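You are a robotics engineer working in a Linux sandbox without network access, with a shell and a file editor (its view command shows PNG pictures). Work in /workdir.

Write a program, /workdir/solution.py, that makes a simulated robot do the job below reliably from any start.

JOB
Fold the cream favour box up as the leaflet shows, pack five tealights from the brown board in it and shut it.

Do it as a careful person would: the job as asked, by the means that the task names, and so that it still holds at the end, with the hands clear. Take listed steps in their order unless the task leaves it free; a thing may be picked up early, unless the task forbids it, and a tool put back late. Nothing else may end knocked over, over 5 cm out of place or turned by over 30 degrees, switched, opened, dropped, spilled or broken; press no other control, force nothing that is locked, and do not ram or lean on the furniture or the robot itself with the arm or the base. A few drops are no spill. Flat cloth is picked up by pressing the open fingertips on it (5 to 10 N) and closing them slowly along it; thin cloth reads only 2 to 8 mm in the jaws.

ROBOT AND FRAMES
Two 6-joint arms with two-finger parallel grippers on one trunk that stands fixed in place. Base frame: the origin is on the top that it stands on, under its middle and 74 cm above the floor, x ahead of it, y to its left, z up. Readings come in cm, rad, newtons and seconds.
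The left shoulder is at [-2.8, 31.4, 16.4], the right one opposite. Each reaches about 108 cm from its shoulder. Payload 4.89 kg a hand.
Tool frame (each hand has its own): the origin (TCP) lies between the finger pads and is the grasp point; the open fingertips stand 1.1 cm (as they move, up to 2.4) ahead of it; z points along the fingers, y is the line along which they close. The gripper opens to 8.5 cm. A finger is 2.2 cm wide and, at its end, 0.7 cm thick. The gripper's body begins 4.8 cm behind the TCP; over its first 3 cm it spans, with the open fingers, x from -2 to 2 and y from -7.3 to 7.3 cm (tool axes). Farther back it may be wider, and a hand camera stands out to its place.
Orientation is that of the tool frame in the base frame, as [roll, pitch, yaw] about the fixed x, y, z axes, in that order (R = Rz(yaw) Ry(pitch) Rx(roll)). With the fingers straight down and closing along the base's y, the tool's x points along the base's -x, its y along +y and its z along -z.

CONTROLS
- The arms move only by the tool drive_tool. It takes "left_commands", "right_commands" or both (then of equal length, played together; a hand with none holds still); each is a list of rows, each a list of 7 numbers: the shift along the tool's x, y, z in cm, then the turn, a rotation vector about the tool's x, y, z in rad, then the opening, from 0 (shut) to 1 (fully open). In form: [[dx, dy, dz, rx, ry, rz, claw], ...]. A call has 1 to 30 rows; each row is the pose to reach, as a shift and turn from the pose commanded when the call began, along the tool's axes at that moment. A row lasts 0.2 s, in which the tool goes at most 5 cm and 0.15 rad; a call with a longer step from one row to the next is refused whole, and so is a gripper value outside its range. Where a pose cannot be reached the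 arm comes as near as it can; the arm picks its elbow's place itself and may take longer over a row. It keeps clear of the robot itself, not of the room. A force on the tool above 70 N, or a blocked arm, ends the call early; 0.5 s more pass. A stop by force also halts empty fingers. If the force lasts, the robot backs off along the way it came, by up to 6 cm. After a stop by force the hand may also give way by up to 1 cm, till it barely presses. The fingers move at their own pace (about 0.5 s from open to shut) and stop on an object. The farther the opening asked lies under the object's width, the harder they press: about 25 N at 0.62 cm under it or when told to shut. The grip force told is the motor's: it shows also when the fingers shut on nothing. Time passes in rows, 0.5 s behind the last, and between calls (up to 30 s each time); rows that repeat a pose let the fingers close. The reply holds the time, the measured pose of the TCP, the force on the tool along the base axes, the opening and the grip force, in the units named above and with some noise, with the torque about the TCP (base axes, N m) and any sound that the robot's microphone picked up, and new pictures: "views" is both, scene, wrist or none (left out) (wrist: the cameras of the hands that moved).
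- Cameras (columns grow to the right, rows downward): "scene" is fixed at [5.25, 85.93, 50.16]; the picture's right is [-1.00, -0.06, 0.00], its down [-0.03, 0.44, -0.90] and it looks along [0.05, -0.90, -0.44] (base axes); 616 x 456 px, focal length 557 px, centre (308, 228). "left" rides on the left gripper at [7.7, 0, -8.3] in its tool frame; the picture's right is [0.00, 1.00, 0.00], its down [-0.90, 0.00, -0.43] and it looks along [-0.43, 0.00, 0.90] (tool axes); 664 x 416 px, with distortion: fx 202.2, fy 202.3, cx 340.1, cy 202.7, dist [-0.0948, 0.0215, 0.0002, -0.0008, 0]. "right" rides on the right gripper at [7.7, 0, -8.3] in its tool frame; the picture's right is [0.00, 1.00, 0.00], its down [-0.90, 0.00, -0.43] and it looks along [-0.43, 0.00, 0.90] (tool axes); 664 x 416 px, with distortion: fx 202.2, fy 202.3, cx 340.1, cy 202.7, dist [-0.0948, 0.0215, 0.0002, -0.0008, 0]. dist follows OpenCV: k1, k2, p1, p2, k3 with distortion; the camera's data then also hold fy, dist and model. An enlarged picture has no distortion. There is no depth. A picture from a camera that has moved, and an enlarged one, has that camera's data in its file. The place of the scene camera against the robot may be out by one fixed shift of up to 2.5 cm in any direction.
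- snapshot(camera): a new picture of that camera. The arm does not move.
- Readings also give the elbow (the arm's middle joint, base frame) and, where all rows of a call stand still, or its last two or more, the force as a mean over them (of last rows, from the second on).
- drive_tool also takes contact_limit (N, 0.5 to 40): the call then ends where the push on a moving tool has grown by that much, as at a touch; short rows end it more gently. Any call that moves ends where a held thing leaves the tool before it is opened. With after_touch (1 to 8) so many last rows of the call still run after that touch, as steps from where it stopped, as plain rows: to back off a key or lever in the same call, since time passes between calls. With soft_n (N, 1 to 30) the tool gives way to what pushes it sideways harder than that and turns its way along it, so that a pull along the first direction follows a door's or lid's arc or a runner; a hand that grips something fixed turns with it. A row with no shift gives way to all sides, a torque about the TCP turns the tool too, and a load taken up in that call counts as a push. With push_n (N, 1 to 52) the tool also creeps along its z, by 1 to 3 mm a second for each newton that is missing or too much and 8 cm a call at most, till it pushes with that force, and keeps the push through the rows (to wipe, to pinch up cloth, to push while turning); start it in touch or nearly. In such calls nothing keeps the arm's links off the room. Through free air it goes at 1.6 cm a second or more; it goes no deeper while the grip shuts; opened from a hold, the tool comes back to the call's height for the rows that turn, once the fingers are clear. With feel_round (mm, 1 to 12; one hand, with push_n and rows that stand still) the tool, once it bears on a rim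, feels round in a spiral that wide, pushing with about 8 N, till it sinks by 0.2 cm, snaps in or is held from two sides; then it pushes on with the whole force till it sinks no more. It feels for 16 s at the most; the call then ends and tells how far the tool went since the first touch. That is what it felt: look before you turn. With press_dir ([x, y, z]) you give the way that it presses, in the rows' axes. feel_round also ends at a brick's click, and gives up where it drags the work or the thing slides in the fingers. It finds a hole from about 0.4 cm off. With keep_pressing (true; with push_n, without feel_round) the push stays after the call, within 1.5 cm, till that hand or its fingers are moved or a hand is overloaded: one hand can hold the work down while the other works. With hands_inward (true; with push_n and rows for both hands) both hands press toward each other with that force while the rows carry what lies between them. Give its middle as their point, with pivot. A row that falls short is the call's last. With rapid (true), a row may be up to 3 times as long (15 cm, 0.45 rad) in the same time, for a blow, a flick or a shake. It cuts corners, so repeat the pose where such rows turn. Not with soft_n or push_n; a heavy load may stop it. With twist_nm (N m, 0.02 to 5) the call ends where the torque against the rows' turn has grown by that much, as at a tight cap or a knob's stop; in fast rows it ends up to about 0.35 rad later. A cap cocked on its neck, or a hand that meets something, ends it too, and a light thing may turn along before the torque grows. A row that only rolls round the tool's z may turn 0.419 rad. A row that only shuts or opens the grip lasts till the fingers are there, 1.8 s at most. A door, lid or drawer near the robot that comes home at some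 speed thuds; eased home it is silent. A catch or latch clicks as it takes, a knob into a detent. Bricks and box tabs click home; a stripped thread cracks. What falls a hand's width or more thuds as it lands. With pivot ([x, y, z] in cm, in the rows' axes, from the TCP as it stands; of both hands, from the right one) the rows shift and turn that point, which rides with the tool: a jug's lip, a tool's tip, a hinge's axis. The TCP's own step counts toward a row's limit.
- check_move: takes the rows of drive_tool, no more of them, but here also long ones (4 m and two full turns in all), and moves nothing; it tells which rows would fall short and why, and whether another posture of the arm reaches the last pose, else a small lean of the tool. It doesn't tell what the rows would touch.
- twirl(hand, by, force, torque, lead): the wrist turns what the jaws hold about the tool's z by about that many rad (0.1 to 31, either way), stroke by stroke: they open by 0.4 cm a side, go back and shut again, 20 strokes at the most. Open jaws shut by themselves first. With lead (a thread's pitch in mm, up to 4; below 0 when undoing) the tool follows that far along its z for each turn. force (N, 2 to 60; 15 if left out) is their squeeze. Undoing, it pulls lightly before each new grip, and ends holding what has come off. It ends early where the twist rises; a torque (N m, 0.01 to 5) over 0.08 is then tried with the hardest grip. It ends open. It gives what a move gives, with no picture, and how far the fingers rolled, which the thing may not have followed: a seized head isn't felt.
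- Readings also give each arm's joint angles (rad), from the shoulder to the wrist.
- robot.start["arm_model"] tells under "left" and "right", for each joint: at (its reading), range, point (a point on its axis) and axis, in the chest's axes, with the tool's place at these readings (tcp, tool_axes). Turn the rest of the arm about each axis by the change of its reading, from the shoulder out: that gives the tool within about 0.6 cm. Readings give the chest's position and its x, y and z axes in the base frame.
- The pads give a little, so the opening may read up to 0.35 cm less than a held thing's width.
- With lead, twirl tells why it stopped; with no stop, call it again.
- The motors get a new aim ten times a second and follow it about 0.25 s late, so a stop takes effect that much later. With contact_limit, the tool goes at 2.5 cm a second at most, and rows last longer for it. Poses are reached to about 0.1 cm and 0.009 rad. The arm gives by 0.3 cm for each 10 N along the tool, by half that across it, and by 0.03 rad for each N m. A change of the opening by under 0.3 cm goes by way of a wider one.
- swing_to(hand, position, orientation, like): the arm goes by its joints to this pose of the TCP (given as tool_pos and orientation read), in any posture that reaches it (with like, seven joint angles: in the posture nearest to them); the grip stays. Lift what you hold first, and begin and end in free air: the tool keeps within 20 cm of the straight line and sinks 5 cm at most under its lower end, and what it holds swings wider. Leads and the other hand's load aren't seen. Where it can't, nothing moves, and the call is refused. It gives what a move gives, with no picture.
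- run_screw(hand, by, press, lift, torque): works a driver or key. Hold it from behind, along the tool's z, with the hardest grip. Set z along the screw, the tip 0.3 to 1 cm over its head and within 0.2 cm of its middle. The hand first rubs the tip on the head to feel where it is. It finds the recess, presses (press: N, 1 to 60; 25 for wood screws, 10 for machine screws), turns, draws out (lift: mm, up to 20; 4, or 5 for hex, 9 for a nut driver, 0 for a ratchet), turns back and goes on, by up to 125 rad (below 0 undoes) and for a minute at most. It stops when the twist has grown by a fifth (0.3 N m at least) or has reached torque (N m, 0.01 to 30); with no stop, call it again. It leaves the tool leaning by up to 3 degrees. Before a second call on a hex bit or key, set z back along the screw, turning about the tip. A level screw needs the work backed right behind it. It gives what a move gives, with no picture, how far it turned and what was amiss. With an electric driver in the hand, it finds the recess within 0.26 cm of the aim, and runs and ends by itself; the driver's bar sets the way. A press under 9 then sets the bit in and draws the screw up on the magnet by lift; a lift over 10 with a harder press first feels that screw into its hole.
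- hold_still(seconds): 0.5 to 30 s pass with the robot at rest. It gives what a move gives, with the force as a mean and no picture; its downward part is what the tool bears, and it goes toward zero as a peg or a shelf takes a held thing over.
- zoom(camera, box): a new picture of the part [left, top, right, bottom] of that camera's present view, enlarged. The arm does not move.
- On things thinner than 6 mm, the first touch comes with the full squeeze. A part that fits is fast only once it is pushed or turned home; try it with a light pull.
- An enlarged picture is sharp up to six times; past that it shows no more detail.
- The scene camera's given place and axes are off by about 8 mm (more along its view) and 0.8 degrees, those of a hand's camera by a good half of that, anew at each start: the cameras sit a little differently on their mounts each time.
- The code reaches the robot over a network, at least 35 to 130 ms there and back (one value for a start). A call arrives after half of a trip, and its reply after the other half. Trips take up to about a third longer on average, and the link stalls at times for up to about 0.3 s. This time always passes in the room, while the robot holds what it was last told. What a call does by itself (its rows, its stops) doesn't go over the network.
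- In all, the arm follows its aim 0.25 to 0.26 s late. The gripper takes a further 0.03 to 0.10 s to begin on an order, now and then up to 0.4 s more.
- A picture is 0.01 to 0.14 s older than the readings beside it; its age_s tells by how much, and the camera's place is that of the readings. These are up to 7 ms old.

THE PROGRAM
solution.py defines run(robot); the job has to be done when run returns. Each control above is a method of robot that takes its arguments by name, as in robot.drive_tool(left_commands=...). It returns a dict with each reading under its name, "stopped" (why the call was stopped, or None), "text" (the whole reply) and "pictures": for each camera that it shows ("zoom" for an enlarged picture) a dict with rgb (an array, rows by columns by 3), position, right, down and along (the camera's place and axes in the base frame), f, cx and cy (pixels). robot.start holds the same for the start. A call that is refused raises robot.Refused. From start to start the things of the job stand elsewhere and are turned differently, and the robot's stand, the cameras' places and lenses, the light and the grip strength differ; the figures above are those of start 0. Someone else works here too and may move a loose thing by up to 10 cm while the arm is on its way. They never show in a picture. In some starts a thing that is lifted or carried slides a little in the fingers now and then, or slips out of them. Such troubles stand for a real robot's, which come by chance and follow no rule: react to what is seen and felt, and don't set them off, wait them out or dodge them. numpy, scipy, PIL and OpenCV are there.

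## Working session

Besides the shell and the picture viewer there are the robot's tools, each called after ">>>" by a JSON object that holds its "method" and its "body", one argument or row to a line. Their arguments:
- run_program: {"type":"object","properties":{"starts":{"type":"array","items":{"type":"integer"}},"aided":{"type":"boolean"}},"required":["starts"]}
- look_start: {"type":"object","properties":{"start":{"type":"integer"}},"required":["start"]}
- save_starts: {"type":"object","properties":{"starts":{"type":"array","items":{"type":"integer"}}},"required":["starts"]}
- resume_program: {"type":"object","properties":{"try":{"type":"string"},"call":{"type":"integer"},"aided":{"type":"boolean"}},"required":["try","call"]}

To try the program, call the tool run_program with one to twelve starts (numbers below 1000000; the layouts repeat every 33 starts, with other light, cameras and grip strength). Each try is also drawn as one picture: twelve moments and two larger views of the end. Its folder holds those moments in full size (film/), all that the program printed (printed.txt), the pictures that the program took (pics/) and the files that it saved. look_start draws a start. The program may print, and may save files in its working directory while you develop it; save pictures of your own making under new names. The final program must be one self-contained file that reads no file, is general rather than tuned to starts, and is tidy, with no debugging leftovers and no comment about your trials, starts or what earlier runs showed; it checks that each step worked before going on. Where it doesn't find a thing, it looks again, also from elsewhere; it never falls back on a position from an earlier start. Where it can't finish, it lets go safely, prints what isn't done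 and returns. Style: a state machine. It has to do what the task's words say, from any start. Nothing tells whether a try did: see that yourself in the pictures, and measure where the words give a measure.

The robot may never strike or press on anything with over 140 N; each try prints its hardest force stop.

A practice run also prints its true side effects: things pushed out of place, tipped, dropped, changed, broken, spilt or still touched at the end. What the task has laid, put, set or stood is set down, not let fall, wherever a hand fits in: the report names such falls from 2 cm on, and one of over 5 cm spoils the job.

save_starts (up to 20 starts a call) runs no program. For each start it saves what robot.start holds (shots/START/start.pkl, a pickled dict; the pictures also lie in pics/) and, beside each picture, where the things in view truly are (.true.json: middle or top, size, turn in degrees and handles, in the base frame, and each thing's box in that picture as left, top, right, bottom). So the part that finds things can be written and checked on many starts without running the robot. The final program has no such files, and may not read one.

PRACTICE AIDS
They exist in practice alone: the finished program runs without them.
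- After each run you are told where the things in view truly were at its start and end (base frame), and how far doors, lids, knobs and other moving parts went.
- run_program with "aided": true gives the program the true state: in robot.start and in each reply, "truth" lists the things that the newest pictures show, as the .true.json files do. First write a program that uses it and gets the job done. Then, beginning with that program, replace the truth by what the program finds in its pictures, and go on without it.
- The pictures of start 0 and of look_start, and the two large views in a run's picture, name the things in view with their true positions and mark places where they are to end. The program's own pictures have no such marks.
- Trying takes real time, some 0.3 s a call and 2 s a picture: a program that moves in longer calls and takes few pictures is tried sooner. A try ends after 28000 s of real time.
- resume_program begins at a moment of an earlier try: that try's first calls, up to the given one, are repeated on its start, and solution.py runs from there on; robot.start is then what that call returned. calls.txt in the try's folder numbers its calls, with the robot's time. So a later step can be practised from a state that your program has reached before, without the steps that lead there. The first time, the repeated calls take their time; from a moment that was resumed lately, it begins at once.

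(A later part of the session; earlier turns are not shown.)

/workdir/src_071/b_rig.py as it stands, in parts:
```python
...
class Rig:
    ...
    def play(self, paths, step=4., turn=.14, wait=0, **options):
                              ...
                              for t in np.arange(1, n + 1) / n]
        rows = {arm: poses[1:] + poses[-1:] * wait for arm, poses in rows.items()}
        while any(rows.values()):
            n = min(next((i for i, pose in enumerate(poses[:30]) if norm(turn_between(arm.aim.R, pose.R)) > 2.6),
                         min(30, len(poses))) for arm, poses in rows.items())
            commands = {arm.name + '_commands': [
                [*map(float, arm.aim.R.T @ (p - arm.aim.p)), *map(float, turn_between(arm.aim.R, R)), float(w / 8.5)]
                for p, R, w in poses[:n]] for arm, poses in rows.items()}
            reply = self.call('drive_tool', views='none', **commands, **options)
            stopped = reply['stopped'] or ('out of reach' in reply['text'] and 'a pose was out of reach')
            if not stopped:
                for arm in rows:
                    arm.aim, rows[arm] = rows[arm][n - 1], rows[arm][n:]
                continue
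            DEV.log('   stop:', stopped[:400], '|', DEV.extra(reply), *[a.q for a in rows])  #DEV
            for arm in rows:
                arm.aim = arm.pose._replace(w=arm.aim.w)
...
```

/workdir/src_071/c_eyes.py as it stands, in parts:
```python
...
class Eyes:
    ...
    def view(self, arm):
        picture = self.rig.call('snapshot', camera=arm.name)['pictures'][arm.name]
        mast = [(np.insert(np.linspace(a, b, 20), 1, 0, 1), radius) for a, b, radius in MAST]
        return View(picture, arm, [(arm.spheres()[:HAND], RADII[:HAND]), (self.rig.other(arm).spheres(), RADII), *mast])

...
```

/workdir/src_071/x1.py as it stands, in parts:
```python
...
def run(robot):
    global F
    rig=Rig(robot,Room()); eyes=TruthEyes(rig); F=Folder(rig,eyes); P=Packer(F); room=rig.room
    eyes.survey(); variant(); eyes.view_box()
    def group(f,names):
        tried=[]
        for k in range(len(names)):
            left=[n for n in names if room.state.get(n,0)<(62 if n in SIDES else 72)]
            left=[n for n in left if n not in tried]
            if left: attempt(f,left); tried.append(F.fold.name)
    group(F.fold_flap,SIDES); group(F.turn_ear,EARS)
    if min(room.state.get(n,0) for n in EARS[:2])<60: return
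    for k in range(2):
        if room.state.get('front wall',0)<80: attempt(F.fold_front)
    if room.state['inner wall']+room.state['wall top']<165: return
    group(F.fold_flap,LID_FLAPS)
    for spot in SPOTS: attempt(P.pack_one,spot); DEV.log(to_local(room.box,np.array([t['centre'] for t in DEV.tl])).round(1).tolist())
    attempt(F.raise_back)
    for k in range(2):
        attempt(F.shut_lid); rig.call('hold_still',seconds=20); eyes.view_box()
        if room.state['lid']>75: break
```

>>> {"method": "run_program", "body": {
  "starts": [2013,2014,2015,2016,2017,2018,2019,2020,2021,2022,2023,2024]
}}

```text
start 2013: the program ran to its end; ended at 1013 s after 474 calls; force stops 0; side effects: none; picture: runs/071_start2013/film.png
truly, at the start (base frame, cm): cream favour box middle [14.0, 17.5, 0.2], turned -170.0 degrees; tealight middle [9.6, -24.2, 1.9], turned -87.0 degrees; tealight middle [17.4, -19.4, 1.9], turned -70.0 degrees; tealight middle [1.4, -20.1, 1.9], turned -121.0 degrees; tealight middle [1.9, -29.1, 1.9], turned -104.0 degrees; tealight middle [17.8, -28.4, 1.9], turned -53.0 degrees; box leaflet middle [40.6, -1.9, 13.3], turned -105.0 degrees; cream favour box left lid wing middle [27.3, 1.1, 0.2], turned to 0.0 degrees (shut 90.0, open 0.0); cream favour box left back ear middle [26.8, 10.3, 0.2], turned to 0.0 degrees (shut 90.0, open 0.0); cream favour box lid flap middle [18.7, -8.6, 0.2], turned to 0.0 degrees (shut 90.0, open 0.0); cream favour box lid middle [17.2, -0.4, 0.2], turned to -0.0 degrees (shut 90.0, open 0.0); cream favour box back wall middle [15.6, 8.3, 0.2], turned to -0.0 degrees (shut 90.0, open 0.0); cream favour box left side middle [25.1, 19.5, 0.2], turned to -0.0 degrees (shut 90.0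, open 0.0); cream favour box right lid wing middle [7.2, -2.5, 0.2], turned to 0.0 degrees (shut 90.0, open 0.0); cream favour box left front ear middle [23.5, 28.6, 0.2], turned to -0.0 degrees (shut 90.0, open 0.0); brown board middle [9.6, -24.2, 0.5], turned -87.0 degrees
truly, at the end (base frame, cm): cream favour box middle [17.8, -6.1, 0.2], turned -8.0 degrees; cream favour box wall top middle [16.9, -12.4, 5.4], turned to 91.2 degrees (shut 90.0, open 0.0); cream favour box front wall middle [16.9, -12.7, 2.8], turned to 89.5 degrees (shut 90.0, open 0.0); cream favour box inner wall middle [16.9, -12.0, 2.8], turned to 88.0 degrees (shut 90.0, open 0.0); cream favour box lid middle [17.8, -5.4, 5.3], turned to 93.4 degrees (shut 90.0, open 0.0); brown board middle [9.6, -24.2, 0.5], turned -87.0 degrees; cream favour box right lid wing middle [25.7, -6.7, 3.4], turned to 95.5 degrees (shut 90.0, open 0.0); cream favour box right side middle [26.3, -7.2, 2.8], turned to 90.4 degrees (shut 90.0, open 0.0); cream favour box left side middle [9.2, -4.9, 2.8], turned to 90.3 degrees (shut 90.0, open 0.0); cream favour box right back ear middle [24.3, -0.5, 2.8], turned to 89.5 degrees (shut 90.0, open 0.0); cream favour box back wall middle [18.7, 0.6, 2.8], turned to 87.7 degrees (shut 90.0, open 0.0); box leaflet middle [40.6, -1.9, 13.3], turned -105.0 degrees
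truly, parts that move: cream favour box left lid wing turns from 90 (shut) to 0 (open) degrees: 0 at the start, 0 to 162.7 on the way, 96.3 at the end; cream favour box left back ear turns from 90 (shut) to 0 (open) degrees: 0 at the start, -58.1 to 148.4 on the way, 88 at the end; cream favour box lid flap turns from 90 (shut) to 0 (open) degrees: 0 at the start, 0 to 125.6 on the way, 86.4 at the end; cream favour box lid turns from 90 (shut) to 0 (open) degrees: -0 at the start, -0.3 to 93.5 on the way, 93.4 at the end; cream favour box back wall turns from 90 (shut) to 0 (open) degrees: -0 at the start, -0.5 to 90.5 on the way, 87.7 at the end; cream favour box left side turns from 90 (shut) to 0 (open) degrees: -0 at the start, -0 to 154.7 on the way, 90.3 at the end; cream favour box right lid wing turns from 90 (shut) to 0 (open) degrees: 0 at the start, 0 to 160.5 on the way, 95.5 at the end; cream favour box left front ear turns from 90 (shut) to 0 (open) degrees: -0 at the start, -58.2 to 149.3 on the way, 89.6 at the end
The box is folded, packed and shut.

start 2014: the program ran to its end; ended at 950 s after 444 calls; force stops 0; side effects: none; picture: runs/071_start2014/film.png
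truly, at the start (base frame, cm): cream favour box middle [18.1, 16.4, 0.2], turned 149.0 degrees; tealight middle [8.1, -24.6, 1.9], turned -115.0 degrees; cream favour box inside top [18.0, 16.3, 0.3], turned 149.0 degrees; tealight middle [24.0, -26.8, 1.9], turned -64.0 degrees; tealight middle [16.7, -21.2, 1.9], turned -98.0 degrees; tealight middle [9.3, -15.7, 1.9], turned -132.0 degrees; tealight middle [25.2, -17.9, 1.9], turned -81.0 degrees; box leaflet middle [47.1, 3.3, 13.3], turned -95.0 degrees; cream favour box left front ear middle [32.6, 18.4, 0.2], turned to -0.0 degrees (shut 90.0, open 0.0); cream favour box left side middle [27.8, 10.5, 0.2], turned to -0.0 degrees (shut 90.0, open 0.0)
truly, at the end (base frame, cm): cream favour box middle [24.7, -2.4, 0.2], turned 12.0 degrees; cream favour box wall top middle [26.0, -8.7, 5.5], turned to 88.4 degrees (shut 90.0, open 0.0); cream favour box front wall middle [26.1, -9.0, 2.8], turned to 89.5 degrees (shut 90.0, open 0.0); cream favour box inner wall middle [25.9, -8.3, 2.9], turned to 90.9 degrees (shut 90.0, open 0.0); cream favour box lid middle [24.5, -1.8, 5.3], turned to 93.8 degrees (shut 90.0, open 0.0); cream favour box right lid wing middle [32.5, -0.3, 3.3], turned to 94.6 degrees (shut 90.0, open 0.0); cream favour box right side middle [33.2, -0.6, 2.8], turned to 89.7 degrees (shut 90.0, open 0.0); brown board middle [16.7, -21.3, 0.5], turned -98.0 degrees; cream favour box left side middle [16.2, -4.3, 2.8], turned to 89.8 degrees (shut 90.0, open 0.0); cream favour box back wall middle [23.3, 4.2, 2.8], turned to 87.7 degrees (shut 90.0, open 0.0); box leaflet middle [47.1, 3.3, 13.3], turned -95.0 degrees
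truly, parts that move: cream favour box left front ear turns from 90 (shut) to 0 (open) degrees: -0 at the start, -52.2 to 150.4 on the way, 89.6 at the end; cream favour box left side turns from 90 (shut) to 0 (open) degrees: -0 at the start, -0 to 152.9 on the way, 89.8 at the end; cream favour box back wall turns from 90 (shut) to 0 (open) degrees: -0 at the start, -0.7 to 90.5 on the way, 87.7 at the end; cream favour box left back ear turns from 90 (shut) to 0 (open) degrees: 0 at the start, -52.2 to 148.4 on the way, 87.6 at the end; cream favour box lid turns from 90 (shut) to 0 (open) degrees: -0 at the start, -0.2 to 93.9 on the way, 93.8 at the end; cream favour box right back ear turns from 90 (shut) to 0 (open) degrees: 0 at the start, -55.3 to 148.4 on the way, 87.5 at the end; cream favour box right side turns from 90 (shut) to 0 (open) degrees: -0 at the start, -0 to 153.8 on the way, 89.7 at the end; cream favour box front wall turns from 90 (shut) to 0 (open) degrees: -0 at the start, -0.1 to 90.5 on the way, 89.5 at the end
The box is folded, packed and shut.

start 2015: the program ran to its end; ended at 1108 s after 495 calls; force stops 0; side effects: none; picture: runs/071_start2015/film.png
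truly, at the start (base frame, cm): cream favour box middle [16.7, 24.6, 0.2], turned 165.0 degrees; tealight middle [2.9, -14.8, 1.9], turned -126.0 degrees; tealight middle [18.5, -24.4, 1.9], turned -58.0 degrees; tealight middle [2.6, -23.8, 1.9], turned -109.0 degrees; tealight middle [18.9, -15.4, 1.9], turned -75.0 degrees; tealight middle [10.7, -19.6, 1.9], turned -92.0 degrees; box leaflet middle [43.8, 15.7, 13.3], turned -104.0 degrees; cream favour box left back ear middle [25.3, 12.8, 0.2], turned to 0.0 degrees (shut 90.0, open 0.0); cream favour box left side middle [27.7, 21.7, 0.2], turned to -0.0 degrees (shut 90.0, open 0.0)
truly, at the end (base frame, cm): cream favour box middle [22.4, 13.9, 0.2], turned 171.0 degrees; cream favour box inside top [22.4, 13.7, 0.3], turned 171.0 degrees; tealight middle [27.0, 10.3, 1.3], turned -10.0 degrees; tealight middle [20.9, 11.2, 1.3], turned -126.0 degrees; tealight middle [17.8, 14.4, 1.3], turned 56.0 degrees; cream favour box wall top middle [23.4, 20.1, 5.4], turned to 93.9 degrees (shut 90.0, open 0.0); cream favour box front wall middle [23.5, 20.5, 2.8], turned to 89.5 degrees (shut 90.0, open 0.0); cream favour box inner wall middle [23.4, 19.8, 2.8], turned to 85.3 degrees (shut 90.0, open 0.0); cream favour box lid flap middle [23.3, 19.3, 2.8], turned to 85.5 degrees (shut 90.0, open 0.0); cream favour box lid middle [22.3, 13.2, 5.2], turned to 94.3 degrees (shut 90.0, open 0.0); cream favour box left lid wing middle [30.3, 12.1, 3.3], turned to 94.0 degrees (shut 90.0, open 0.0); cream favour box left side middle [31.0, 12.5, 2.8], turned to 89.7 degrees (shut 90.0, open 0.0); cream favour box right lid wing middle [14.5, 14.6, 3.3], turned to 98.7 degrees (shut 90.0, open 0.0); cream favour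 box right side middle [13.9, 15.2, 2.8], turned to 90.2 degrees (shut 90.0, open 0.0); box leaflet middle [43.8, 15.7, 13.3], turned -104.0 degrees; cream favour box left back ear middle [27.1, 6.7, 2.8], turned to 89.5 degrees (shut 90.0, open 0.0)
truly, parts that move: cream favour box left back ear turns from 90 (shut) to 0 (open) degrees: 0 at the start, -58 to 150.2 on the way, 89.5 at the end; cream favour box left side turns from 90 (shut) to 0 (open) degrees: -0 at the start, -0 to 155 on the way, 89.7 at the end; cream favour box back wall turns from 90 (shut) to 0 (open) degrees: -0 at the start, -0.6 to 90.5 on the way, 88.7 at the end; cream favour box lid turns from 90 (shut) to 0 (open) degrees: -0 at the start, -0.2 to 94.4 on the way, 94.3 at the end; cream favour box right back ear turns from 90 (shut) to 0 (open) degrees: 0 at the start, -56.9 to 148.8 on the way, 87.9 at the end; cream favour box right side turns from 90 (shut) to 0 (open) degrees: -0 at the start, -0 to 154.3 on the way, 90.2 at the end; cream favour box front wall turns from 90 (shut) to 0 (open) degrees: -0 at the start, -0.1 to 90.6 on the way, 89.5 at the end; cream favour box left lid wing turns from 90 (shut) to 0 (open) degrees: 0 at the start, 0 to 159.1 on the way, 94 at the end
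The box is folded, packed and shut.

start 2016: the program ran to its end; ended at 1003 s after 456 calls; force stops 0; side effects: none; picture: runs/071_start2016/film.png
truly, at the start (base frame, cm): cream favour box middle [11.7, 27.3, 0.2], turned -168.0 degrees; tealight middle [17.8, -11.9, 1.9], turned -9.0 degrees; cream favour box inside top [11.7, 27.2, 0.3], turned -168.0 degrees; tealight middle [10.9, -26.4, 1.9], turned -60.0 degrees; tealight middle [25.9, -15.8, 1.9], turned 8.0 degrees; tealight middle [18.4, -21.1, 1.9], turned -26.0 degrees; box leaflet middle [46.7, 14.0, 13.3], turned -90.0 degrees; cream favour box left lid wing middle [25.4, 11.4, 0.2], turned to 0.0 degrees (shut 90.0, open 0.0); cream favour box left back ear middle [24.6, 20.6, 0.2], turned to 0.0 degrees (shut 90.0, open 0.0); cream favour box lid flap middle [17.1, 1.4, 0.2], turned to 0.0 degrees (shut 90.0, open 0.0); cream favour box lid middle [15.4, 9.6, 0.2], turned to -0.0 degrees (shut 90.0, open 0.0)
truly, at the end (base frame, cm): cream favour box lid middle [22.2, 3.3, 5.3], turned to 93.3 degrees (shut 90.0, open 0.0); cream favour box wall top middle [27.9, -0.8, 5.5], turned to 81.1 degrees (shut 90.0, open 0.0); cream favour box back wall middle [17.3, 6.8, 2.8], turned to 87.7 degrees (shut 90.0, open 0.0); cream favour box left side middle [17.7, -4.2, 2.8], turned to 89.8 degrees (shut 90.0, open 0.0); cream favour box lid flap middle [27.2, -0.4, 3.0], turned to 86.5 degrees (shut 90.0, open 0.0); cream favour box inner wall middle [27.6, -0.6, 2.9], turned to 98.0 degrees (shut 90.0, open 0.0); cream favour box front wall middle [28.2, -1.0, 2.8], turned to 89.5 degrees (shut 90.0, open 0.0); cream favour box right lid wing middle [27.1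, 9.6, 3.4], turned to 95.4 degrees (shut 90.0, open 0.0); cream favour box right side middle [27.8, 9.9, 2.8], turned to 90.1 degrees (shut 90.0, open 0.0); brown board middle [18.4, -21.1, 0.5], turned -26.0 degrees; box leaflet middle [46.7, 14.0, 13.3], turned -90.0 degrees
truly, parts that move: cream favour box left lid wing turns from 90 (shut) to 0 (open) degrees: 0 at the start, 0 to 159.6 on the way, 95.1 at the end; cream favour box left back ear turns from 90 (shut) to 0 (open) degrees: 0 at the start, -52.4 to 150.1 on the way, 89.5 at the end; cream favour box lid flap turns from 90 (shut) to 0 (open) degrees: 0 at the start, 0 to 131 on the way, 86.5 at the end; cream favour box lid turns from 90 (shut) to 0 (open) degrees: -0 at the start, -1.1 to 93.4 on the way, 93.3 at the end; cream favour box back wall turns from 90 (shut) to 0 (open) degrees: -0 at the start, -0.2 to 90.5 on the way, 87.7 at the end; cream favour box left side turns from 90 (shut) to 0 (open) degrees: -0 at the start, -0 to 153 on the way, 89.8 at the end; cream favour box right back ear turns from 90 (shut) to 0 (open) degrees: 0 at the start, -60.6 to 148.7 on the way, 88.1 at the end; cream favour box right side turns from 90 (shut) to 0 (open) degrees: -0 at the start, -0 to 155.4 on the way, 90.1 at the end
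The box is folded, packed and shut.

start 2017: the program ran to its end; ended at 1045 s after 474 calls; force stops 0; side effects: none; picture: runs/071_start2017/film.png
truly, at the start (base frame, cm): cream favour box middle [8.2, 21.5, 0.2], turned -172.0 degrees; tealight middle [15.1, -31.0, 1.9], turned -175.0 degrees; tealight middle [9.7, -13.5, 1.9], turned 151.0 degrees; tealight middle [6.3, -29.1, 1.9], turned -158.0 degrees; tealight middle [12.4, -22.2, 1.9], turned 168.0 degrees; tealight middle [18.5, -15.4, 1.9], turned 134.0 degrees; box leaflet middle [43.1, 7.0, 13.3], turned -104.0 degrees; cream favour box left lid wing middle [20.9, 4.7, 0.2], turned to 0.0 degrees (shut 90.0, open 0.0); cream favour box lid flap middle [12.0, -4.7, 0.2], turned to 0.0 degrees (shut 90.0, open 0.0); cream favour box left back ear middle [20.7, 13.9, 0.2], turned to 0.0 degrees (shut 90.0, open 0.0); cream favour box lid middle [10.8, 3.5, 0.2], turned to -0.0 degrees (shut 90.0, open 0.0); brown board middle [12.4, -22.2, 0.5], turned 168.0 degrees; cream favour box back wall middle [9.6, 12.2, 0.2], turned to -0.0 degrees (shut 90.0, open 0.0); cream favour box left side middle [19.4, 23.1, 0.2], turned to -0.0 degrees (shut 90.0, open 0.0)
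truly, at the end (base frame, cm): cream favour box middle [21.9, 6.7, 0.2], turned 63.0 degrees; cream favour box inside top [21.7, 6.7, 0.3], turned 63.0 degrees; cream favour box lid middle [21.2, 7.0, 5.4], turned to 93.2 degrees (shut 90.0, open 0.0); cream favour box wall top middle [27.5, 3.8, 5.4], turned to 94.3 degrees (shut 90.0, open 0.0); cream favour box back wall middle [15.8, 9.7, 2.8], turned to 87.7 degrees (shut 90.0, open 0.0); cream favour box left side middle [17.9, -1.0, 2.8], turned to 90.3 degrees (shut 90.0, open 0.0); cream favour box lid flap middle [26.8, 4.2, 3.1], turned to 86.6 degrees (shut 90.0, open 0.0); cream favour box right lid wing middle [25.1, 14.0, 3.4], turned to 96.8 degrees (shut 90.0, open 0.0); cream favour box inner wall middle [27.2, 4.0, 2.8], turned to 84.9 degrees (shut 90.0, open 0.0); cream favour box front wall middle [27.8, 3.6, 2.8], turned to 89.5 degrees (shut 90.0, open 0.0); cream favour box right side middle [25.8, 14.4, 2.8], turned to 89.8 degrees (shut 90.0, open 0.0); box leaflet middle [43.1, 7.0, 13.3], turned -104.0 degrees; brown board middle [12.4, -22.2, 0.5], turned 168.0 degrees
truly, parts that move: cream favour box left lid wing turns from 90 (shut) to 0 (open) degrees: 0 at the start, 0 to 156.9 on the way, 93.4 at the end; cream favour box lid flap turns from 90 (shut) to 0 (open) degrees: 0 at the start, 0 to 126.9 on the way, 86.6 at the end; cream favour box left back ear turns from 90 (shut) to 0 (open) degrees: 0 at the start, -54.8 to 148.3 on the way, 89.5 at the end; cream favour box lid turns from 90 (shut) to 0 (open) degrees: -0 at the start, -0.1 to 93.2 on the way, 93.2 at the end; cream favour box back wall turns from 90 (shut) to 0 (open) degrees: -0 at the start, -0.6 to 90.5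 on the way, 87.7 at the end; cream favour box left side turns from 90 (shut) to 0 (open) degrees: -0 at the start, -0 to 154.1 on the way, 90.3 at the end; cream favour box right back ear turns from 90 (shut) to 0 (open) degrees: 0 at the start, -52.7 to 150.1 on the way, 89.5 at the end; cream favour box right side turns from 90 (shut) to 0 (open) degrees: -0 at the start, -0 to 153 on the way, 89.8 at the end
The box is folded, packed and shut.

start 2018: the program ran to its end; ended at 986 s after 456 calls; force stops 0; side effects: none; picture: runs/071_start2018/film.png
truly, at the start (base frame, cm): cream favour box middle [18.2, 28.0, 0.2], turned 15.0 degrees; tealight middle [27.3, -18.4, 1.9], turned -137.0 degrees; cream favour box inside top [18.2, 28.1, 0.3], turned 15.0 degrees; tealight middle [19.7, -13.2, 1.9], turned -154.0 degrees; tealight middle [20.2, -4.1, 1.9], turned 172.0 degrees; tealight middle [12.1, -8.1, 1.9], turned -171.0 degrees; tealight middle [19.2, -22.4, 1.9], turned -120.0 degrees; box leaflet middle [47.9, 0.7, 13.3], turned -86.0 degrees; cream favour box right front ear middle [31.5, 21.9, 0.2], turned to -0.0 degrees (shut 90.0, open 0.0); brown board middle [19.7, -13.2, 0.5], turned -154.0 degrees; cream favour box right side middle [29.2, 30.8, 0.2], turned to -0.0 degrees (shut 90.0, open 0.0)
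truly, at the end (base frame, cm): cream favour box lid middle [22.1, 15.8, 5.4], turned to 92.8 degrees (shut 90.0, open 0.0); cream favour box wall top middle [18.8, 9.5, 5.5], turned to 81.5 degrees (shut 90.0, open 0.0); cream favour box back wall middle [24.9, 21.1, 2.8], turned to 87.7 degrees (shut 90.0, open 0.0); cream favour box left side middle [14.1, 19.2, 2.8], turned to 90.1 degrees (shut 90.0, open 0.0); cream favour box lid flap middle [19.2, 10.3, 3.2], turned to 87.0 degrees (shut 90.0, open 0.0); cream favour box inner wall middle [19.0, 9.9, 2.9], turned to 97.6 degrees (shut 90.0, open 0.0); cream favour box front wall middle [18.6, 9.2, 2.8], turned to 89.5 degrees (shut 90.0, open 0.0); cream favour box right lid wing middle [29.0, 11.8, 3.4], turned to 96.3 degrees (shut 90.0, open 0.0); cream favour box right side middle [29.4, 11.1, 2.8], turned to 89.9 degrees (shut 90.0, open 0.0); box leaflet middle [47.9, 0.7, 13.3], turned -86.0 degrees; brown board middle [19.7, -13.2, 0.5], turned -154.0 degrees
truly, parts that move: cream favour box right front ear turns from 90 (shut) to 0 (open) degrees: -0 at the start, -56 to 150.2 on the way, 89.6 at the end; cream favour box right side turns from 90 (shut) to 0 (open) degrees: -0 at the start, -0 to 154 on the way, 89.9 at the end; cream favour box front wall turns from 90 (shut) to 0 (open) degrees: -0 at the start, -0.1 to 90.5 on the way, 89.5 at the end; cream favour box wall top turns from 90 (shut) to 0 (open) degrees: -0 at the start, -0 to 98.1 on the way, 81.5 at the end; cream favour box back wall turns from 90 (shut) to 0 (open) degrees: -0 at the start, -0.7 to 90.5 on the way, 87.7 at the end; cream favour box right back ear turns from 90 (shut) to 0 (open) degrees: 0 at the start,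 -55.9 to 149.3 on the way, 87.7 at the end; cream favour box left side turns from 90 (shut) to 0 (open) degrees: -0 at the start, -0 to 153.6 on the way, 90.1 at the end; cream favour box left back ear turns from 90 (shut) to 0 (open) degrees: 0 at the start, -54.8 to 149.1 on the way, 89.5 at the end
The box is folded, packed and shut.

start 2019: the program ran to its end; ended at 1105 s after 498 calls; force stops 0; side effects: none; picture: runs/071_start2019/film.png
truly, at the start (base frame, cm): cream favour box middle [8.2, 20.1, 0.2], turned -144.0 degrees; tealight middle [29.3, -18.4, 1.9], turned -88.0 degrees; cream favour box inside top [8.3, 20.0, 0.3], turned -144.0 degrees; tealight middle [20.4, -20.7, 1.9], turned -105.0 degrees; tealight middle [27.0, -27.1, 1.9], turned -71.0 degrees; tealight middle [13.8, -14.3, 1.9], turned -139.0 degrees; tealight middle [11.5, -23.1, 1.9], turned -122.0 degrees; box leaflet middle [43.5, 14.6, 13.3], turned -88.0 degrees; cream favour box left lid wing middle [27.2, 11.0, 0.2], turned to 0.0 degrees (shut 90.0, open 0.0)
truly, at the end (base frame, cm): cream favour box lid middle [23.1, -0.8, 5.3], turned to 93.8 degrees (shut 90.0, open 0.0); cream favour box wall top middle [24.2, -7.8, 5.4], turned to 94.5 degrees (shut 90.0, open 0.0); cream favour box back wall middle [22.2, 5.2, 2.8], turned to 87.7 degrees (shut 90.0, open 0.0); cream favour box left side middle [14.7, -2.8, 2.8], turned to 89.8 degrees (shut 90.0, open 0.0); cream favour box lid flap middle [24.1, -6.9, 2.9], turned to 86.0 degrees (shut 90.0, open 0.0); cream favour box inner wall middle [24.2, -7.4, 2.8], turned to 84.7 degrees (shut 90.0, open 0.0); cream favour box front wall middle [24.3, -8.1, 2.8], turned to 89.5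 degrees (shut 90.0, open 0.0); cream favour box right lid wing middle [31.0, 0.2, 3.3], turned to 97.1 degrees (shut 90.0, open 0.0); cream favour box right side middle [31.8, -0.2, 2.8], turned to 89.8 degrees (shut 90.0, open 0.0); box leaflet middle [43.5, 14.6, 13.3], turned -88.0 degrees; brown board middle [20.4, -20.7, 0.5], turned -105.0 degrees
truly, parts that move: cream favour box left lid wing turns from 90 (shut) to 0 (open) degrees: 0 at the start, 0 to 160.7 on the way, 94.2 at the end; cream favour box left back ear turns from 90 (shut) to 0 (open) degrees: 0 at the start, -52.3 to 147.6 on the way, 89.5 at the end; cream favour box back wall turns from 90 (shut) to 0 (open) degrees: -0 at the start, -0.5 to 90.5 on the way, 87.7 at the end; cream favour box right back ear turns from 90 (shut) to 0 (open) degrees: 0 at the start, -54.1 to 150.3 on the way, 87.4 at the end; cream favour box right side turns from 90 (shut) to 0 (open) degrees: -0 at the start, -0 to 153.4 on the way, 89.8 at the end; cream favour box lid turns from 90 (shut) to 0 (open) degrees: -0 at the start, -0.4 to 94.1 on the way, 93.8 at the end; cream favour box right lid wing turns from 90 (shut) to 0 (open) degrees: 0 at the start, 0 to 162.8 on the way, 97.1 at the end; cream favour box left side turns from 90 (shut) to 0 (open) degrees: -0 at the start, -0 to 152.9 on the way, 89.8 at the end
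The box is folded, packed and shut.

start 2020: the program ran to its end; ended at 1048 s after 490 calls; force stops 0; side effects: none; picture: runs/071_start2020/film.png
truly, at the start (base frame, cm): cream favour box middle [11.5, 26.2, 0.2], turned -160.0 degrees; tealight middle [28.3, -8.3, 1.9], turned -76.0 degrees; cream favour box inside top [11.6, 26.1, 0.3], turned -160.0 degrees; tealight middle [11.8, -16.3, 1.9], turned -110.0 degrees; tealight middle [20.0, -12.3, 1.9], turned -93.0 degrees; tealight middle [12.3, -7.3, 1.9], turned -127.0 degrees; tealight middle [27.8, -17.3, 1.9], turned -59.0 degrees; box leaflet middle [48.8, 12.1, 13.3], turned -85.0 degrees; cream favour box left lid wing middle [27.5, 12.5, 0.2], turned to 0.0 degrees (shut 90.0, open 0.0); cream favour box left back ear middle [25.4, 21.5, 0.2], turned to 0.0 degrees (shut 90.0, open 0.0); cream favour box left side middle [22.2, 30.1, 0.2], turned to -0.0 degrees (shut 90.0, open 0.0); cream favour box lid middle [17.8, 9.2, 0.2], turned to -0.0 degrees (shut 90.0, open 0.0); cream favour box lid flap middle [20.7, 1.4, 0.2], turned to 0.0 degrees (shut 90.0, open 0.0); cream favour box back wall middle [14.8, 17.5, 0.2], turned to -0.0 degrees (shut 90.0, open 0.0); brown board middle [20.0, -12.3, 0.5], turned -93.0 degrees; cream favour box left front ear middle [18.9, 38.8, 0.2], turned to -0.0 degrees (shut 90.0, open 0.0)
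truly, at the end (base frame, cm): cream favour box middle [26.4, 7.8, 0.2], turned 66.0 degrees; cream favour box wall top middle [32.2, 5.2, 5.5], turned to 86.4 degrees (shut 90.0, open 0.0); cream favour box front wall middle [32.5, 5.1, 2.8], turned to 89.5 degrees (shut 90.0, open 0.0); cream favour box inner wall middle [31.9, 5.3, 2.9], turned to 92.8 degrees (shut 90.0, open 0.0); cream favour box lid middle [25.8, 8.1, 5.4], turned to 93.2 degrees (shut 90.0, open 0.0); cream favour box left lid wing middle [22.7, 0.6, 3.4], turned to 95.5 degrees (shut 90.0, open 0.0); cream favour box left side middle [22.9, -0.1, 2.8], turned to 90.0 degrees (shut 90.0, open 0.0); box leaflet middle [48.8, 12.1, 13.3], turned -85.0 degrees; cream favour box right side middle [29.9, 15.7, 2.8], turned to 89.8 degrees (shut 90.0, open 0.0); cream favour box back wall middle [20.2, 10.5, 2.8], turned to 87.7 degrees (shut 90.0, open 0.0); brown board middle [20.0, -12.3, 0.5], turned -93.0 degrees
truly, parts that move: cream favour box left lid wing turns from 90 (shut) to 0 (open) degrees: 0 at the start, 0 to 160.4 on the way, 95.5 at the end; cream favour box left back ear turns from 90 (shut) to 0 (open) degrees: 0 at the start, -55.8 to 148.7 on the way, 89.5 at the end; cream favour box left side turns from 90 (shut) to 0 (open) degrees: -0 at the start, -0 to 154 on the way, 90 at the end; cream favour box lid turns from 90 (shut) to 0 (open) degrees: -0 at the start, -0.1 to 93.5 on the way, 93.2 at the end; cream favour box lid flap turns from 90 (shut) to 0 (open) degrees: 0 at the start, 0 to 130.2 on the way, 86.6 at the end; cream favour box back wall turns from 90 (shut) to 0 (open) degrees: -0 at the start, -0.4 to 90.5 on the way, 87.7 at the end; cream favour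 box left front ear turns from 90 (shut) to 0 (open) degrees: -0 at the start, -55.9 to 149.2 on the way, 89.6 at the end; cream favour box right back ear turns from 90 (shut) to 0 (open) degrees: 0 at the start, -47.3 to 149.8 on the way, 88.1 at the end
The box is folded, packed and shut.

start 2021: the program ran to its end; ended at 867 s after 403 calls; force stops 1, the hardest at 70 N; side effects: none; picture: runs/071_start2021/film.png
truly, at the start (base frame, cm): cream favour box middle [9.5, 24.8, 0.2], turned -178.0 degrees; tealight middle [12.3, -27.8, 1.9], turned -33.0 degrees; cream favour box inside top [9.5, 24.7, 0.3], turned -178.0 degrees; tealight middle [16.7, -19.7, 1.9], turned 1.0 degrees; tealight middle [12.1, -11.8, 1.9], turned 18.0 degrees; tealight middle [21.3, -27.6, 1.9], turned -16.0 degrees; tealight middle [21.1, -11.6, 1.9], turned 35.0 degrees; box leaflet middle [41.9, 22.4, 13.3], turned -86.0 degrees; cream favour box left lid wing middle [20.4, 6.8, 0.2], turned to 0.0 degrees (shut 90.0, open 0.0)
truly, at the end (base frame, cm): cream favour box middle [8.1, 12.7, 0.2], turned 124.0 degrees; tealight middle [12.3, -27.8, 1.9], turned -33.0 degrees; cream favour box inside top [8.0, 12.6, 0.3], turned 124.0 degrees; tealight middle [16.7, -19.7, 1.9], turned 1.0 degrees; tealight middle [12.1, -11.8, 1.9], turned 18.0 degrees; tealight middle [21.3, -27.6, 1.9], turned -16.0 degrees; tealight middle [21.1, -11.6, 1.9], turned 35.0 degrees; cream favour box right back ear middle [-0.5, 13.7, 2.8], turned to 86.4 degrees (shut 90.0, open 0.0); cream favour box right side middle [3.2, 19.8, 2.8], turned to 89.8 degrees (shut 90.0, open 0.0); cream favour box right front ear middle [10.2, 21.0, 2.8], turned to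 88.9 degrees (shut 90.0, open 0.0); cream favour box left back ear middle [6.0, 4.2, 2.8], turned to 85.4 degrees (shut 90.0, open 0.0); cream favour box inner wall middle [16.0, 18.0, 3.5], turned to 36.2 degrees (shut 90.0, open 0.0); cream favour box left side middle [13.0, 5.5, 2.8], turned to 89.5 degrees (shut 90.0, open 0.0); cream favour box left front ear middle [16.6, 11.5, 2.8], turned to 89.3 degrees (shut 90.0, open 0.0); cream favour box back wall middle [0.4, 7.4, 0.2], turned to 0.1 degrees (shut 90.0, open 0.0); cream favour box front wall middle [15.8, 17.9, 0.7], turned to 12.8 degrees (shut 90.0, open 0.0)
truly, parts that move: cream favour box left lid wing turns from 90 (shut) to 0 (open) degrees: 0 at the start, 0 to 0 on the way, 0 at the end; cream favour box back wall turns from 90 (shut) to 0 (open) degrees: -0 at the start, -0.2 to 0.9 on the way, 0.1 at the end; cream favour box right back ear turns from 90 (shut) to 0 (open) degrees: 0 at the start, -61.2 to 149.4 on the way, 86.4 at the end; cream favour box lid turns from 90 (shut) to 0 (open) degrees: -0 at the start, -0.2 to 0.7 on the way, -0 at the end; cream favour box left back ear turns from 90 (shut) to 0 (open) degrees: 0 at the start, -48.5 to 147.7 on the way, 85.4 at the end; cream favour box right side turns from 90 (shut) to 0 (open) degrees: -0 at the start, -0 to 155.6 on the way, 89.8 at the end; cream favour box left side turns from 90 (shut) to 0 (open) degrees: -0 at the start, -0 to 151.9 on the way, 89.5 at the end; cream favour box right lid wing turns from 90 (shut) to 0 (open) degrees: 0 at the start, 0 to 0.2 on the way, 0.2 at the end
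fold_front: a finger is caught on the front wall
fold_front: a finger is caught on the front wall
fold_front: stopped in row 2 (left hand): the force on the tool passed its limit at 70 N (the readings are from after the stop); the commanded pose is now the measured one
Not done: the tray is not folded; the left wing is not folded; the right wing is not folded; the flap is not folded; only 0 tealights are packed; the lid is not shut

start 2022: the program ran to its end; ended at 1057 s after 487 calls; force stops 0; side effects: none; picture: runs/071_start2022/film.png
truly, at the start (base frame, cm): cream favour box middle [6.8, 22.3, 0.2], turned 156.0 degrees; tealight middle [11.8, -22.0, 1.9], turned -176.0 degrees; cream favour box inside top [6.7, 22.2, 0.3], turned 156.0 degrees; tealight middle [6.8, -14.3, 1.9], turned 167.0 degrees; tealight middle [15.8, -13.7, 1.9], turned 150.0 degrees; tealight middle [16.8, -29.7, 1.9], turned -159.0 degrees; box leaflet middle [41.9, 6.5, 13.3], turned -79.0 degrees
truly, at the end (base frame, cm): cream favour box middle [20.9, 0.3, 0.2], turned 16.0 degrees; cream favour box inside top [20.8, 0.5, 0.3], turned 16.0 degrees; cream favour box wall top middle [22.7, -5.8, 5.5], turned to 81.7 degrees (shut 90.0, open 0.0); cream favour box front wall middle [22.8, -6.1, 2.8], turned to 89.5 degrees (shut 90.0, open 0.0); cream favour box inner wall middle [22.6, -5.4, 2.9], turned to 97.4 degrees (shut 90.0, open 0.0); cream favour box lid middle [20.7, 1.0, 5.1], turned to 95.1 degrees (shut 90.0, open 0.0); cream favour box right side middle [29.2, 2.8, 2.8], turned to 90.0 degrees (shut 90.0, open 0.0); cream favour box right lid wing middle [28.4, 3.1, 3.2], turned to 95.6 degrees (shut 90.0, open 0.0);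 cream favour box left side middle [12.6, -2.1, 2.8], turned to 89.9 degrees (shut 90.0, open 0.0); cream favour box back wall middle [19.0, 6.8, 2.8], turned to 87.8 degrees (shut 90.0, open 0.0); box leaflet middle [41.9, 6.5, 13.3], turned -79.0 degrees; brown board middle [11.8, -22.0, 0.5], turned -176.0 degrees
truly, parts that move: cream favour box back wall turns from 90 (shut) to 0 (open) degrees: -0 at the start, -0.4 to 90.5 on the way, 87.8 at the end; cream favour box left back ear turns from 90 (shut) to 0 (open) degrees: 0 at the start, -63.9 to 148.3 on the way, 87.6 at the end; cream favour box left side turns from 90 (shut) to 0 (open) degrees: -0 at the start, -0 to 156.4 on the way, 89.9 at the end; cream favour box lid turns from 90 (shut) to 0 (open) degrees: 0 at the start, -0.1 to 95.1 on the way, 95.1 at the end; cream favour box right back ear turns from 90 (shut) to 0 (open) degrees: 0 at the start, -62.4 to 149.9 on the way, 89.5 at the end; cream favour box right side turns from 90 (shut) to 0 (open) degrees: -0 at the start, -0 to 155.9 on the way, 90 at the end; cream favour box front wall turns from 90 (shut) to 0 (open) degrees: -0 at the start, -0.1 to 90.6 on the way, 89.5 at the end; cream favour box left lid wing turns from 90 (shut) to 0 (open) degrees: 0 at the start, 0 to 161.1 on the way, 95.3 at the end
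The box is folded, packed and shut.

start 2023: the program ran to its end; ended at 1107 s after 507 calls; force stops 0; side effects: none; picture: runs/071_start2023/film.png
truly, at the start (base frame, cm): cream favour box middle [8.7, 18.5, 0.2], turned 156.0 degrees; tealight middle [5.4, -23.2, 1.9], turned -117.0 degrees; tealight middle [14.0, -20.1, 1.9], turned -100.0 degrees; tealight middle [22.7, -17.0, 1.9], turned -83.0 degrees; tealight middle [6.9, -14.4, 1.9], turned -134.0 degrees; box leaflet middle [42.3, 15.3, 13.3], turned -97.0 degrees
truly, at the end (base frame, cm): cream favour box middle [20.0, -3.4, 0.2], turned 1.0 degrees; cream favour box wall top middle [20.2, -9.7, 5.5], turned to 86.1 degrees (shut 90.0, open 0.0); cream favour box front wall middle [20.2, -10.1, 2.8], turned to 89.5 degrees (shut 90.0, open 0.0); cream favour box inner wall middle [20.2, -9.3, 2.9], turned to 93.1 degrees (shut 90.0, open 0.0); cream favour box lid flap middle [20.1, -8.9, 3.2], turned to 87.2 degrees (shut 90.0, open 0.0); brown board middle [14.0, -20.1, 0.5], turned -100.0 degrees; cream favour box lid middle [20.0, -2.7, 5.4], turned to 92.5 degrees (shut 90.0, open 0.0); cream favour box right lid wing middle [28.0, -2.8, 3.5], turned to 95.8 degrees (shut 90.0, open 0.0); cream favour box right side middle [28.7, -3.2, 2.8], turned to 90.2 degrees (shut 90.0, open 0.0); cream favour box left side middle [11.4, -3.5, 2.8], turned to 90.0 degrees (shut 90.0, open 0.0); cream favour box back wall middle [19.9, 3.4, 2.8], turned to 87.6 degrees (shut 90.0, open 0.0); box leaflet middle [42.3, 15.3, 13.3], turned -97.0 degrees
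truly, parts that move: cream favour box left front ear turns from 90 (shut) to 0 (open) degrees: -0 at the start, -63.3 to 150 on the way, 89.6 at the end; cream favour box back wall turns from 90 (shut) to 0 (open) degrees: -0 at the start, -0.6 to 90.5 on the way, 87.6 at the end; cream favour box left back ear turns from 90 (shut) to 0 (open) degrees: 0 at the start, -63.3 to 150.4 on the way, 87.4 at the end; cream favour box left side turns from 90 (shut) to 0 (open) degrees: -0 at the start, -0 to 156.2 on the way, 90 at the end; cream favour box lid turns from 90 (shut) to 0 (open) degrees: -0 at the start, -0.3 to 92.6 on the way, 92.5 at the end; cream favour box right back ear turns from 90 (shut) to 0 (open) degrees: 0 at the start, -59.2 to 150.2 on the way, 90 at the end; cream favour box right side turns from 90 (shut) to 0 (open) degrees: -0 at the start, -0 to 155 on the way, 90.2 at the end; cream favour box left lid wing turns from 90 (shut) to 0 (open) degrees: 0 at the start, 0 to 160.3 on the way, 94.9 at the end
The box is folded, packed and shut.

start 2024: the program ran to its end; ended at 984 s after 457 calls; force stops 0; side effects: none; picture: runs/071_start2024/film.png
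truly, at the start (base frame, cm): cream favour box middle [13.4, 22.5, 0.2], turned 3.0 degrees; tealight middle [6.8, -24.2, 1.9], turned -127.0 degrees; cream favour box inside top [13.4, 22.6, 0.3], turned 3.0 degrees; tealight middle [9.9, -15.7, 1.9], turned -144.0 degrees; tealight middle [21.9, -29.6, 1.9], turned -76.0 degrees; tealight middle [24.9, -21.1, 1.9], turned -93.0 degrees; tealight middle [15.9, -22.6, 1.9], turned -110.0 degrees; box leaflet middle [47.9, 2.0, 13.3], turned -90.0 degrees
truly, at the end (base frame, cm): cream favour box middle [25.2, -4.9, 0.2], turned 7.0 degrees; cream favour box wall top middle [25.9, -11.2, 5.5], turned to 81.4 degrees (shut 90.0, open 0.0); cream favour box front wall middle [26.0, -11.6, 2.8], turned to 89.5 degrees (shut 90.0, open 0.0); cream favour box inner wall middle [25.9, -10.9, 2.9], turned to 97.7 degrees (shut 90.0, open 0.0); cream favour box lid flap middle [25.8, -10.4, 3.1], turned to 87.0 degrees (shut 90.0, open 0.0); brown board middle [15.9, -22.6, 0.5], turned -110.0 degrees; cream favour box lid middle [25.1, -4.2, 5.4], turned to 92.8 degrees (shut 90.0, open 0.0); cream favour box left lid wing middle [17.2, -5.5, 3.4], turned to 95.7 degrees (shut 90.0, open 0.0); cream favour box left side middle [16.6, -6.0, 2.8], turned to 90.0 degrees (shut 90.0, open 0.0); cream favour box right side middle [33.8, -3.9, 2.8], turned to 89.8 degrees (shut 90.0, open 0.0); cream favour box back wall middle [24.4, 1.8, 2.8], turned to 87.7 degrees (shut 90.0, open 0.0); box leaflet middle [47.9, 2.0, 13.3], turned -90.0 degrees
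truly, parts that move: cream favour box back wall turns from 90 (shut) to 0 (open) degrees: -0 at the start, -0.5 to 90.5 on the way, 87.7 at the end; cream favour box front wall turns from 90 (shut) to 0 (open) degrees: -0 at the start, -0.1 to 90.6 on the way, 89.5 at the end; cream favour box right side turns from 90 (shut) to 0 (open) degrees: -0 at the start, -0 to 148.3 on the way, 89.8 at the end; cream favour box wall top turns from 90 (shut) to 0 (open) degrees: -0 at the start, -0 to 98.1 on the way, 81.4 at the end; cream favour box left side turns from 90 (shut) to 0 (open) degrees: -0 at the start, -0 to 154.6 on the way, 90 at the end; cream favour box right back ear turns from 90 (shut) to 0 (open) degrees: 0 at the start, -34 to 147.1 on the way, 87.3 at the end; cream favour box right front ear turns from 90 (shut) to 0 (open) degrees: -0 at the start, -34.1 to 148.1 on the way, 89.6 at the end; cream favour box inner wall turns from 90 (shut) to 0 (open) degrees: 0 at the start, 0 to 108.5 on the way, 97.7 at the end
pack: a tealight has moved
The box is folded, packed and shut.
```

View /workdir/runs/071_start2021/film.png

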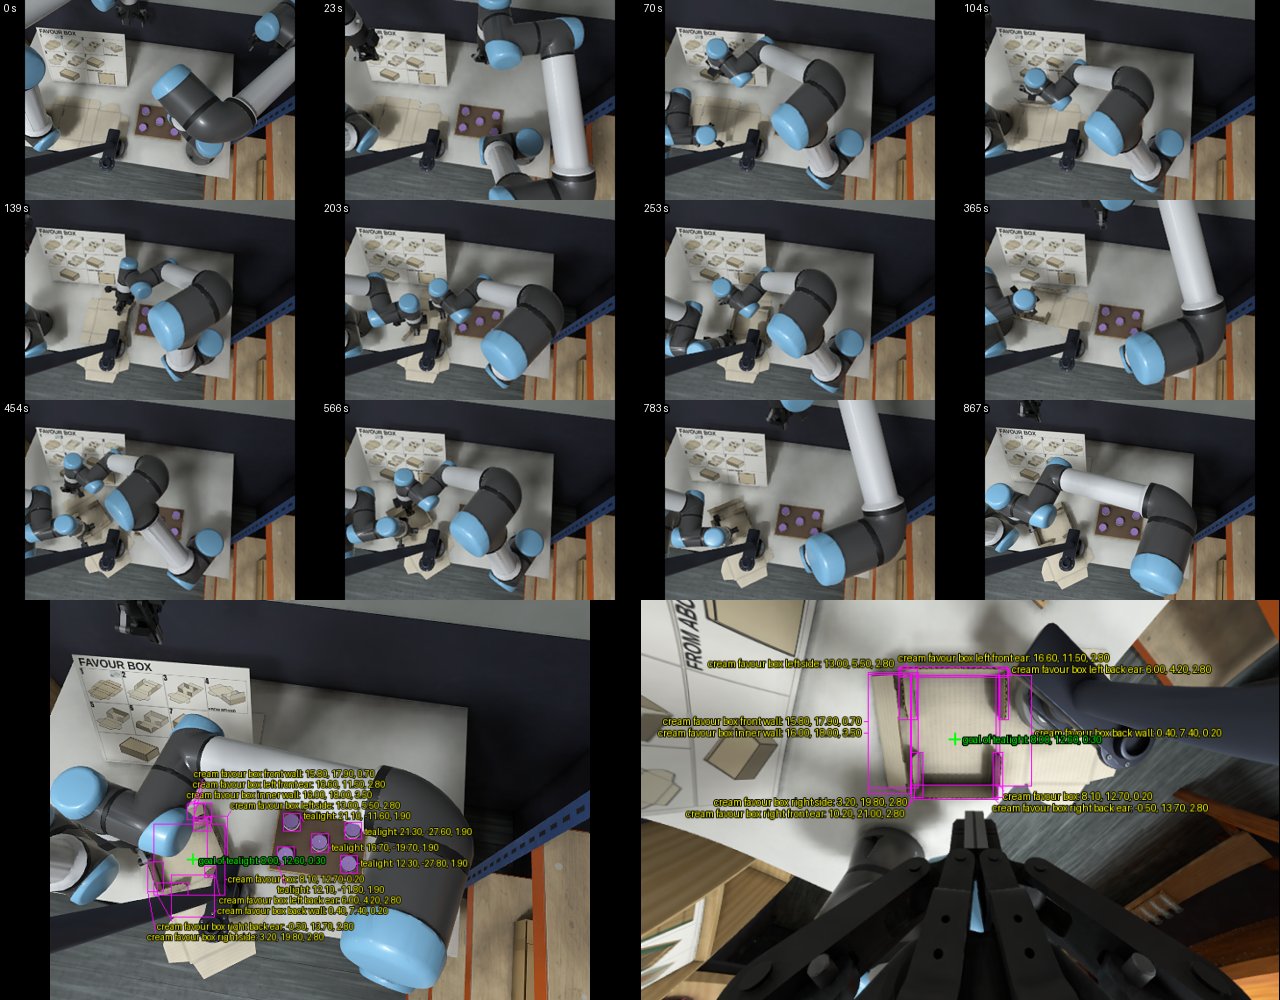

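```bash
cd /workdir; ls runs/071_start2021 runs/071_start2021/film; ls runs/071_start2021/pics | grep png | tr '\n' ' '; echo; sed -n 170,403p runs/071_start2021/calls.txt | sed 's/drive_tool/d/; s/snapshot/S/; s/hold_still/H/; s/ s / /' | tr '\n' ';'
```

```text
runs/071_start2021:
calls.txt
film
film.png
pics
printed.txt
solution.py

runs/071_start2021/film:
00_0s.png
01_23s.png
02_70s.png
03_104s.png
04_139s.png
05_203s.png
06_253s.png
07_365s.png
08_454s.png
09_566s.png
10_783s.png
11_867s.png
000_left.png 000_right.png 000_scene.png 008_left.png 009_right.png 015_left.png 016_right.png 019_left.png 021_left.png 025_right.png 028_right.png 032_left.png 034_left.png 043_left.png 044_right.png 061_right.png 065_right.png 075_right.png 078_right.png 086_left.png 087_right.png 103_left.png 105_left.png 112_left.png 113_right.png 129_right.png 132_left.png 139_left.png 140_right.png 156_right.png 158_right.png 165_left.png 166_right.png 181_left.png 183_left.png 192_left.png 195_left.png 201_left.png 202_right.png 217_right.png 220_right.png 228_right.png 232_left.png 238_left.png 239_right.png 267_left.png 268_right.png 271_left.png 272_right.png 276_right.png 279_left.png 285_left.png 286_right.png 327_right.png 331_left.png 337_left.png 338_right.png 349_left.png 350_right.png 353_left.png 354_right.png 357_right.png 361_left.png 367_left.png 368_right.png 378_left.png 379_right.png 383_left.png 384_right.png 387_right.png 390_left.png 397_left.png 398_right.png 452_right.png 
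170 377.1 d;171 380.5 d;172 387.1 d;173 389.6 d;174 398.2 H;175 400.5 d;176 401.9 d;177 402.8 d;178 404.4 d;179 408.6 d;180 410.1 d;181 410.2 S;182 413.5 d;183 417.1 d;184 417.1 S;185 420.5 d;186 422.2 d;187 428.0 d;188 429.5 d;189 430.5 d;190 433.1 d;191 433.1 S;192 437.8 d;193 441.8 d;194 442.9 d;195 443.0 S;196 443.9 d;197 446.0 d;198 447.1 d;199 448.3 d;200 452.2 d;201 452.3 S;202 452.4 S;203 454.0 d;204 455.3 d;205 456.3 d;206 459.2 d;207 460.4 d;208 461.7 d;209 463.7 d;210 470.1 d;211 471.8 d;212 475.2 d;213 478.3 d;214 479.7 d;215 481.2 d;216 483.1 d;217 486.1 d;218 489.4 d;219 492.0 d;220 493.6 d;221 494.6 d;222 497.9 d;223 500.2 d;224 502.3 d;225 507.5 d;226 510.3 d;227 510.3 S;228 510.4 S;229 514.0 d;230 517.5 d;231 517.6 S;232 517.6 S;233 537.0 d;234 540.5 d;235 540.6 S;236 546.2 d;237 550.2 d;238 550.2 S;239 551.2 d;240 553.4 d;241 554.6 d;242 555.5 d;243 560.5 d;244 560.5 S;245 560.6 S;246 562.4 d;247 565.8 d;248 566.9 d;249 567.9 d;250 569.4 d;251 570.9 d;252 572.9 d;253 574.0 d;254 575.0 d;255 576.6 d;256 578.6 d;257 579.5 d;258 580.7 d;259 581.9 d;260 582.8 d;261 584.1 d;262 585.7 d;263 588.3 d;264 589.4 d;265 590.4 d;266 591.5 d;267 593.7 d;268 594.6 d;269 595.8 d;270 597.0 d;271 597.9 d;272 599.3 d;273 600.9 d;274 602.7 d;275 603.8 d;276 604.8 d;277 605.9 d;278 607.9 d;279 608.9 d;280 609.6 d;281 611.2 d;282 617.5 d;283 619.0 d;284 619.1 S;285 625.9 d;286 629.6 d;287 629.7 S;288 630.7 d;289 632.9 d;290 634.0 d;291 635.0 d;292 639.7 d;293 639.8 S;294 639.8 S;295 641.8 d;296 645.1 d;297 646.2 d;298 647.2 d;299 653.4 d;300 655.1 d;301 657.3 d;302 662.4 d;303 665.2 d;304 665.2 S;305 665.3 S;306 668.9 d;307 673.8 d;308 673.9 S;309 674.0 S;310 694.0 d;311 697.6 d;312 697.6 S;313 702.6 d;314 706.0 d;315 706.0 S;316 707.0 d;317 709.2 d;318 710.4 d;319 711.3 d;320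 716.5 d;321 716.5 S;322 716.6 S;323 718.6 d;324 722.0 d;325 723.1 d;326 725.0 d;327 726.6 d;328 728.3 d;329 730.1 d;330 735.2 d;331 738.2 d;332 738.2 S;333 738.3 S;334 743.5 d;335 746.9 d;336 746.9 S;337 747.0 S;338 765.0 d;339 768.6 d;340 768.6 S;341 773.1 d;342 777.5 d;343 777.6 S;344 778.5 d;345 780.6 d;346 781.8 d;347 782.7 d;348 787.3 d;349 787.3 S;350 787.4 S;351 791.6 d;352 793.0 d;353 794.5 d;354 796.3 d;355 799.3 d;356 802.8 d;357 805.3 d;358 807.0 d;359 808.0 d;360 809.3 d;361 810.7 d;362 811.6 d;363 812.6 d;364 814.0 d;365 816.1 d;366 816.8 d;367 818.4 d;368 819.3 d;369 820.3 d;370 821.8 d;371 823.0 d;372 823.9 d;373 825.4 d;374 827.3 d;375 828.3 d;376 829.5 d;377 830.6 d;378 831.6 d;379 832.9 d;380 834.3 d;381 835.7 d;382 837.3 d;383 838.4 d;384 839.4 d;385 840.5 d;386 842.5 d;387 843.4 d;388 844.6 d;389 845.7 d;390 846.7 d;391 848.0 d;392 849.4 d;393 852.2 d;394 853.3 d;395 854.3 d;396 855.5 d;397 857.4 d;398 858.4 d;399 859.1 d;400 860.7 d;401 865.1 d;402 866.9 d;403 866.9 S;
```

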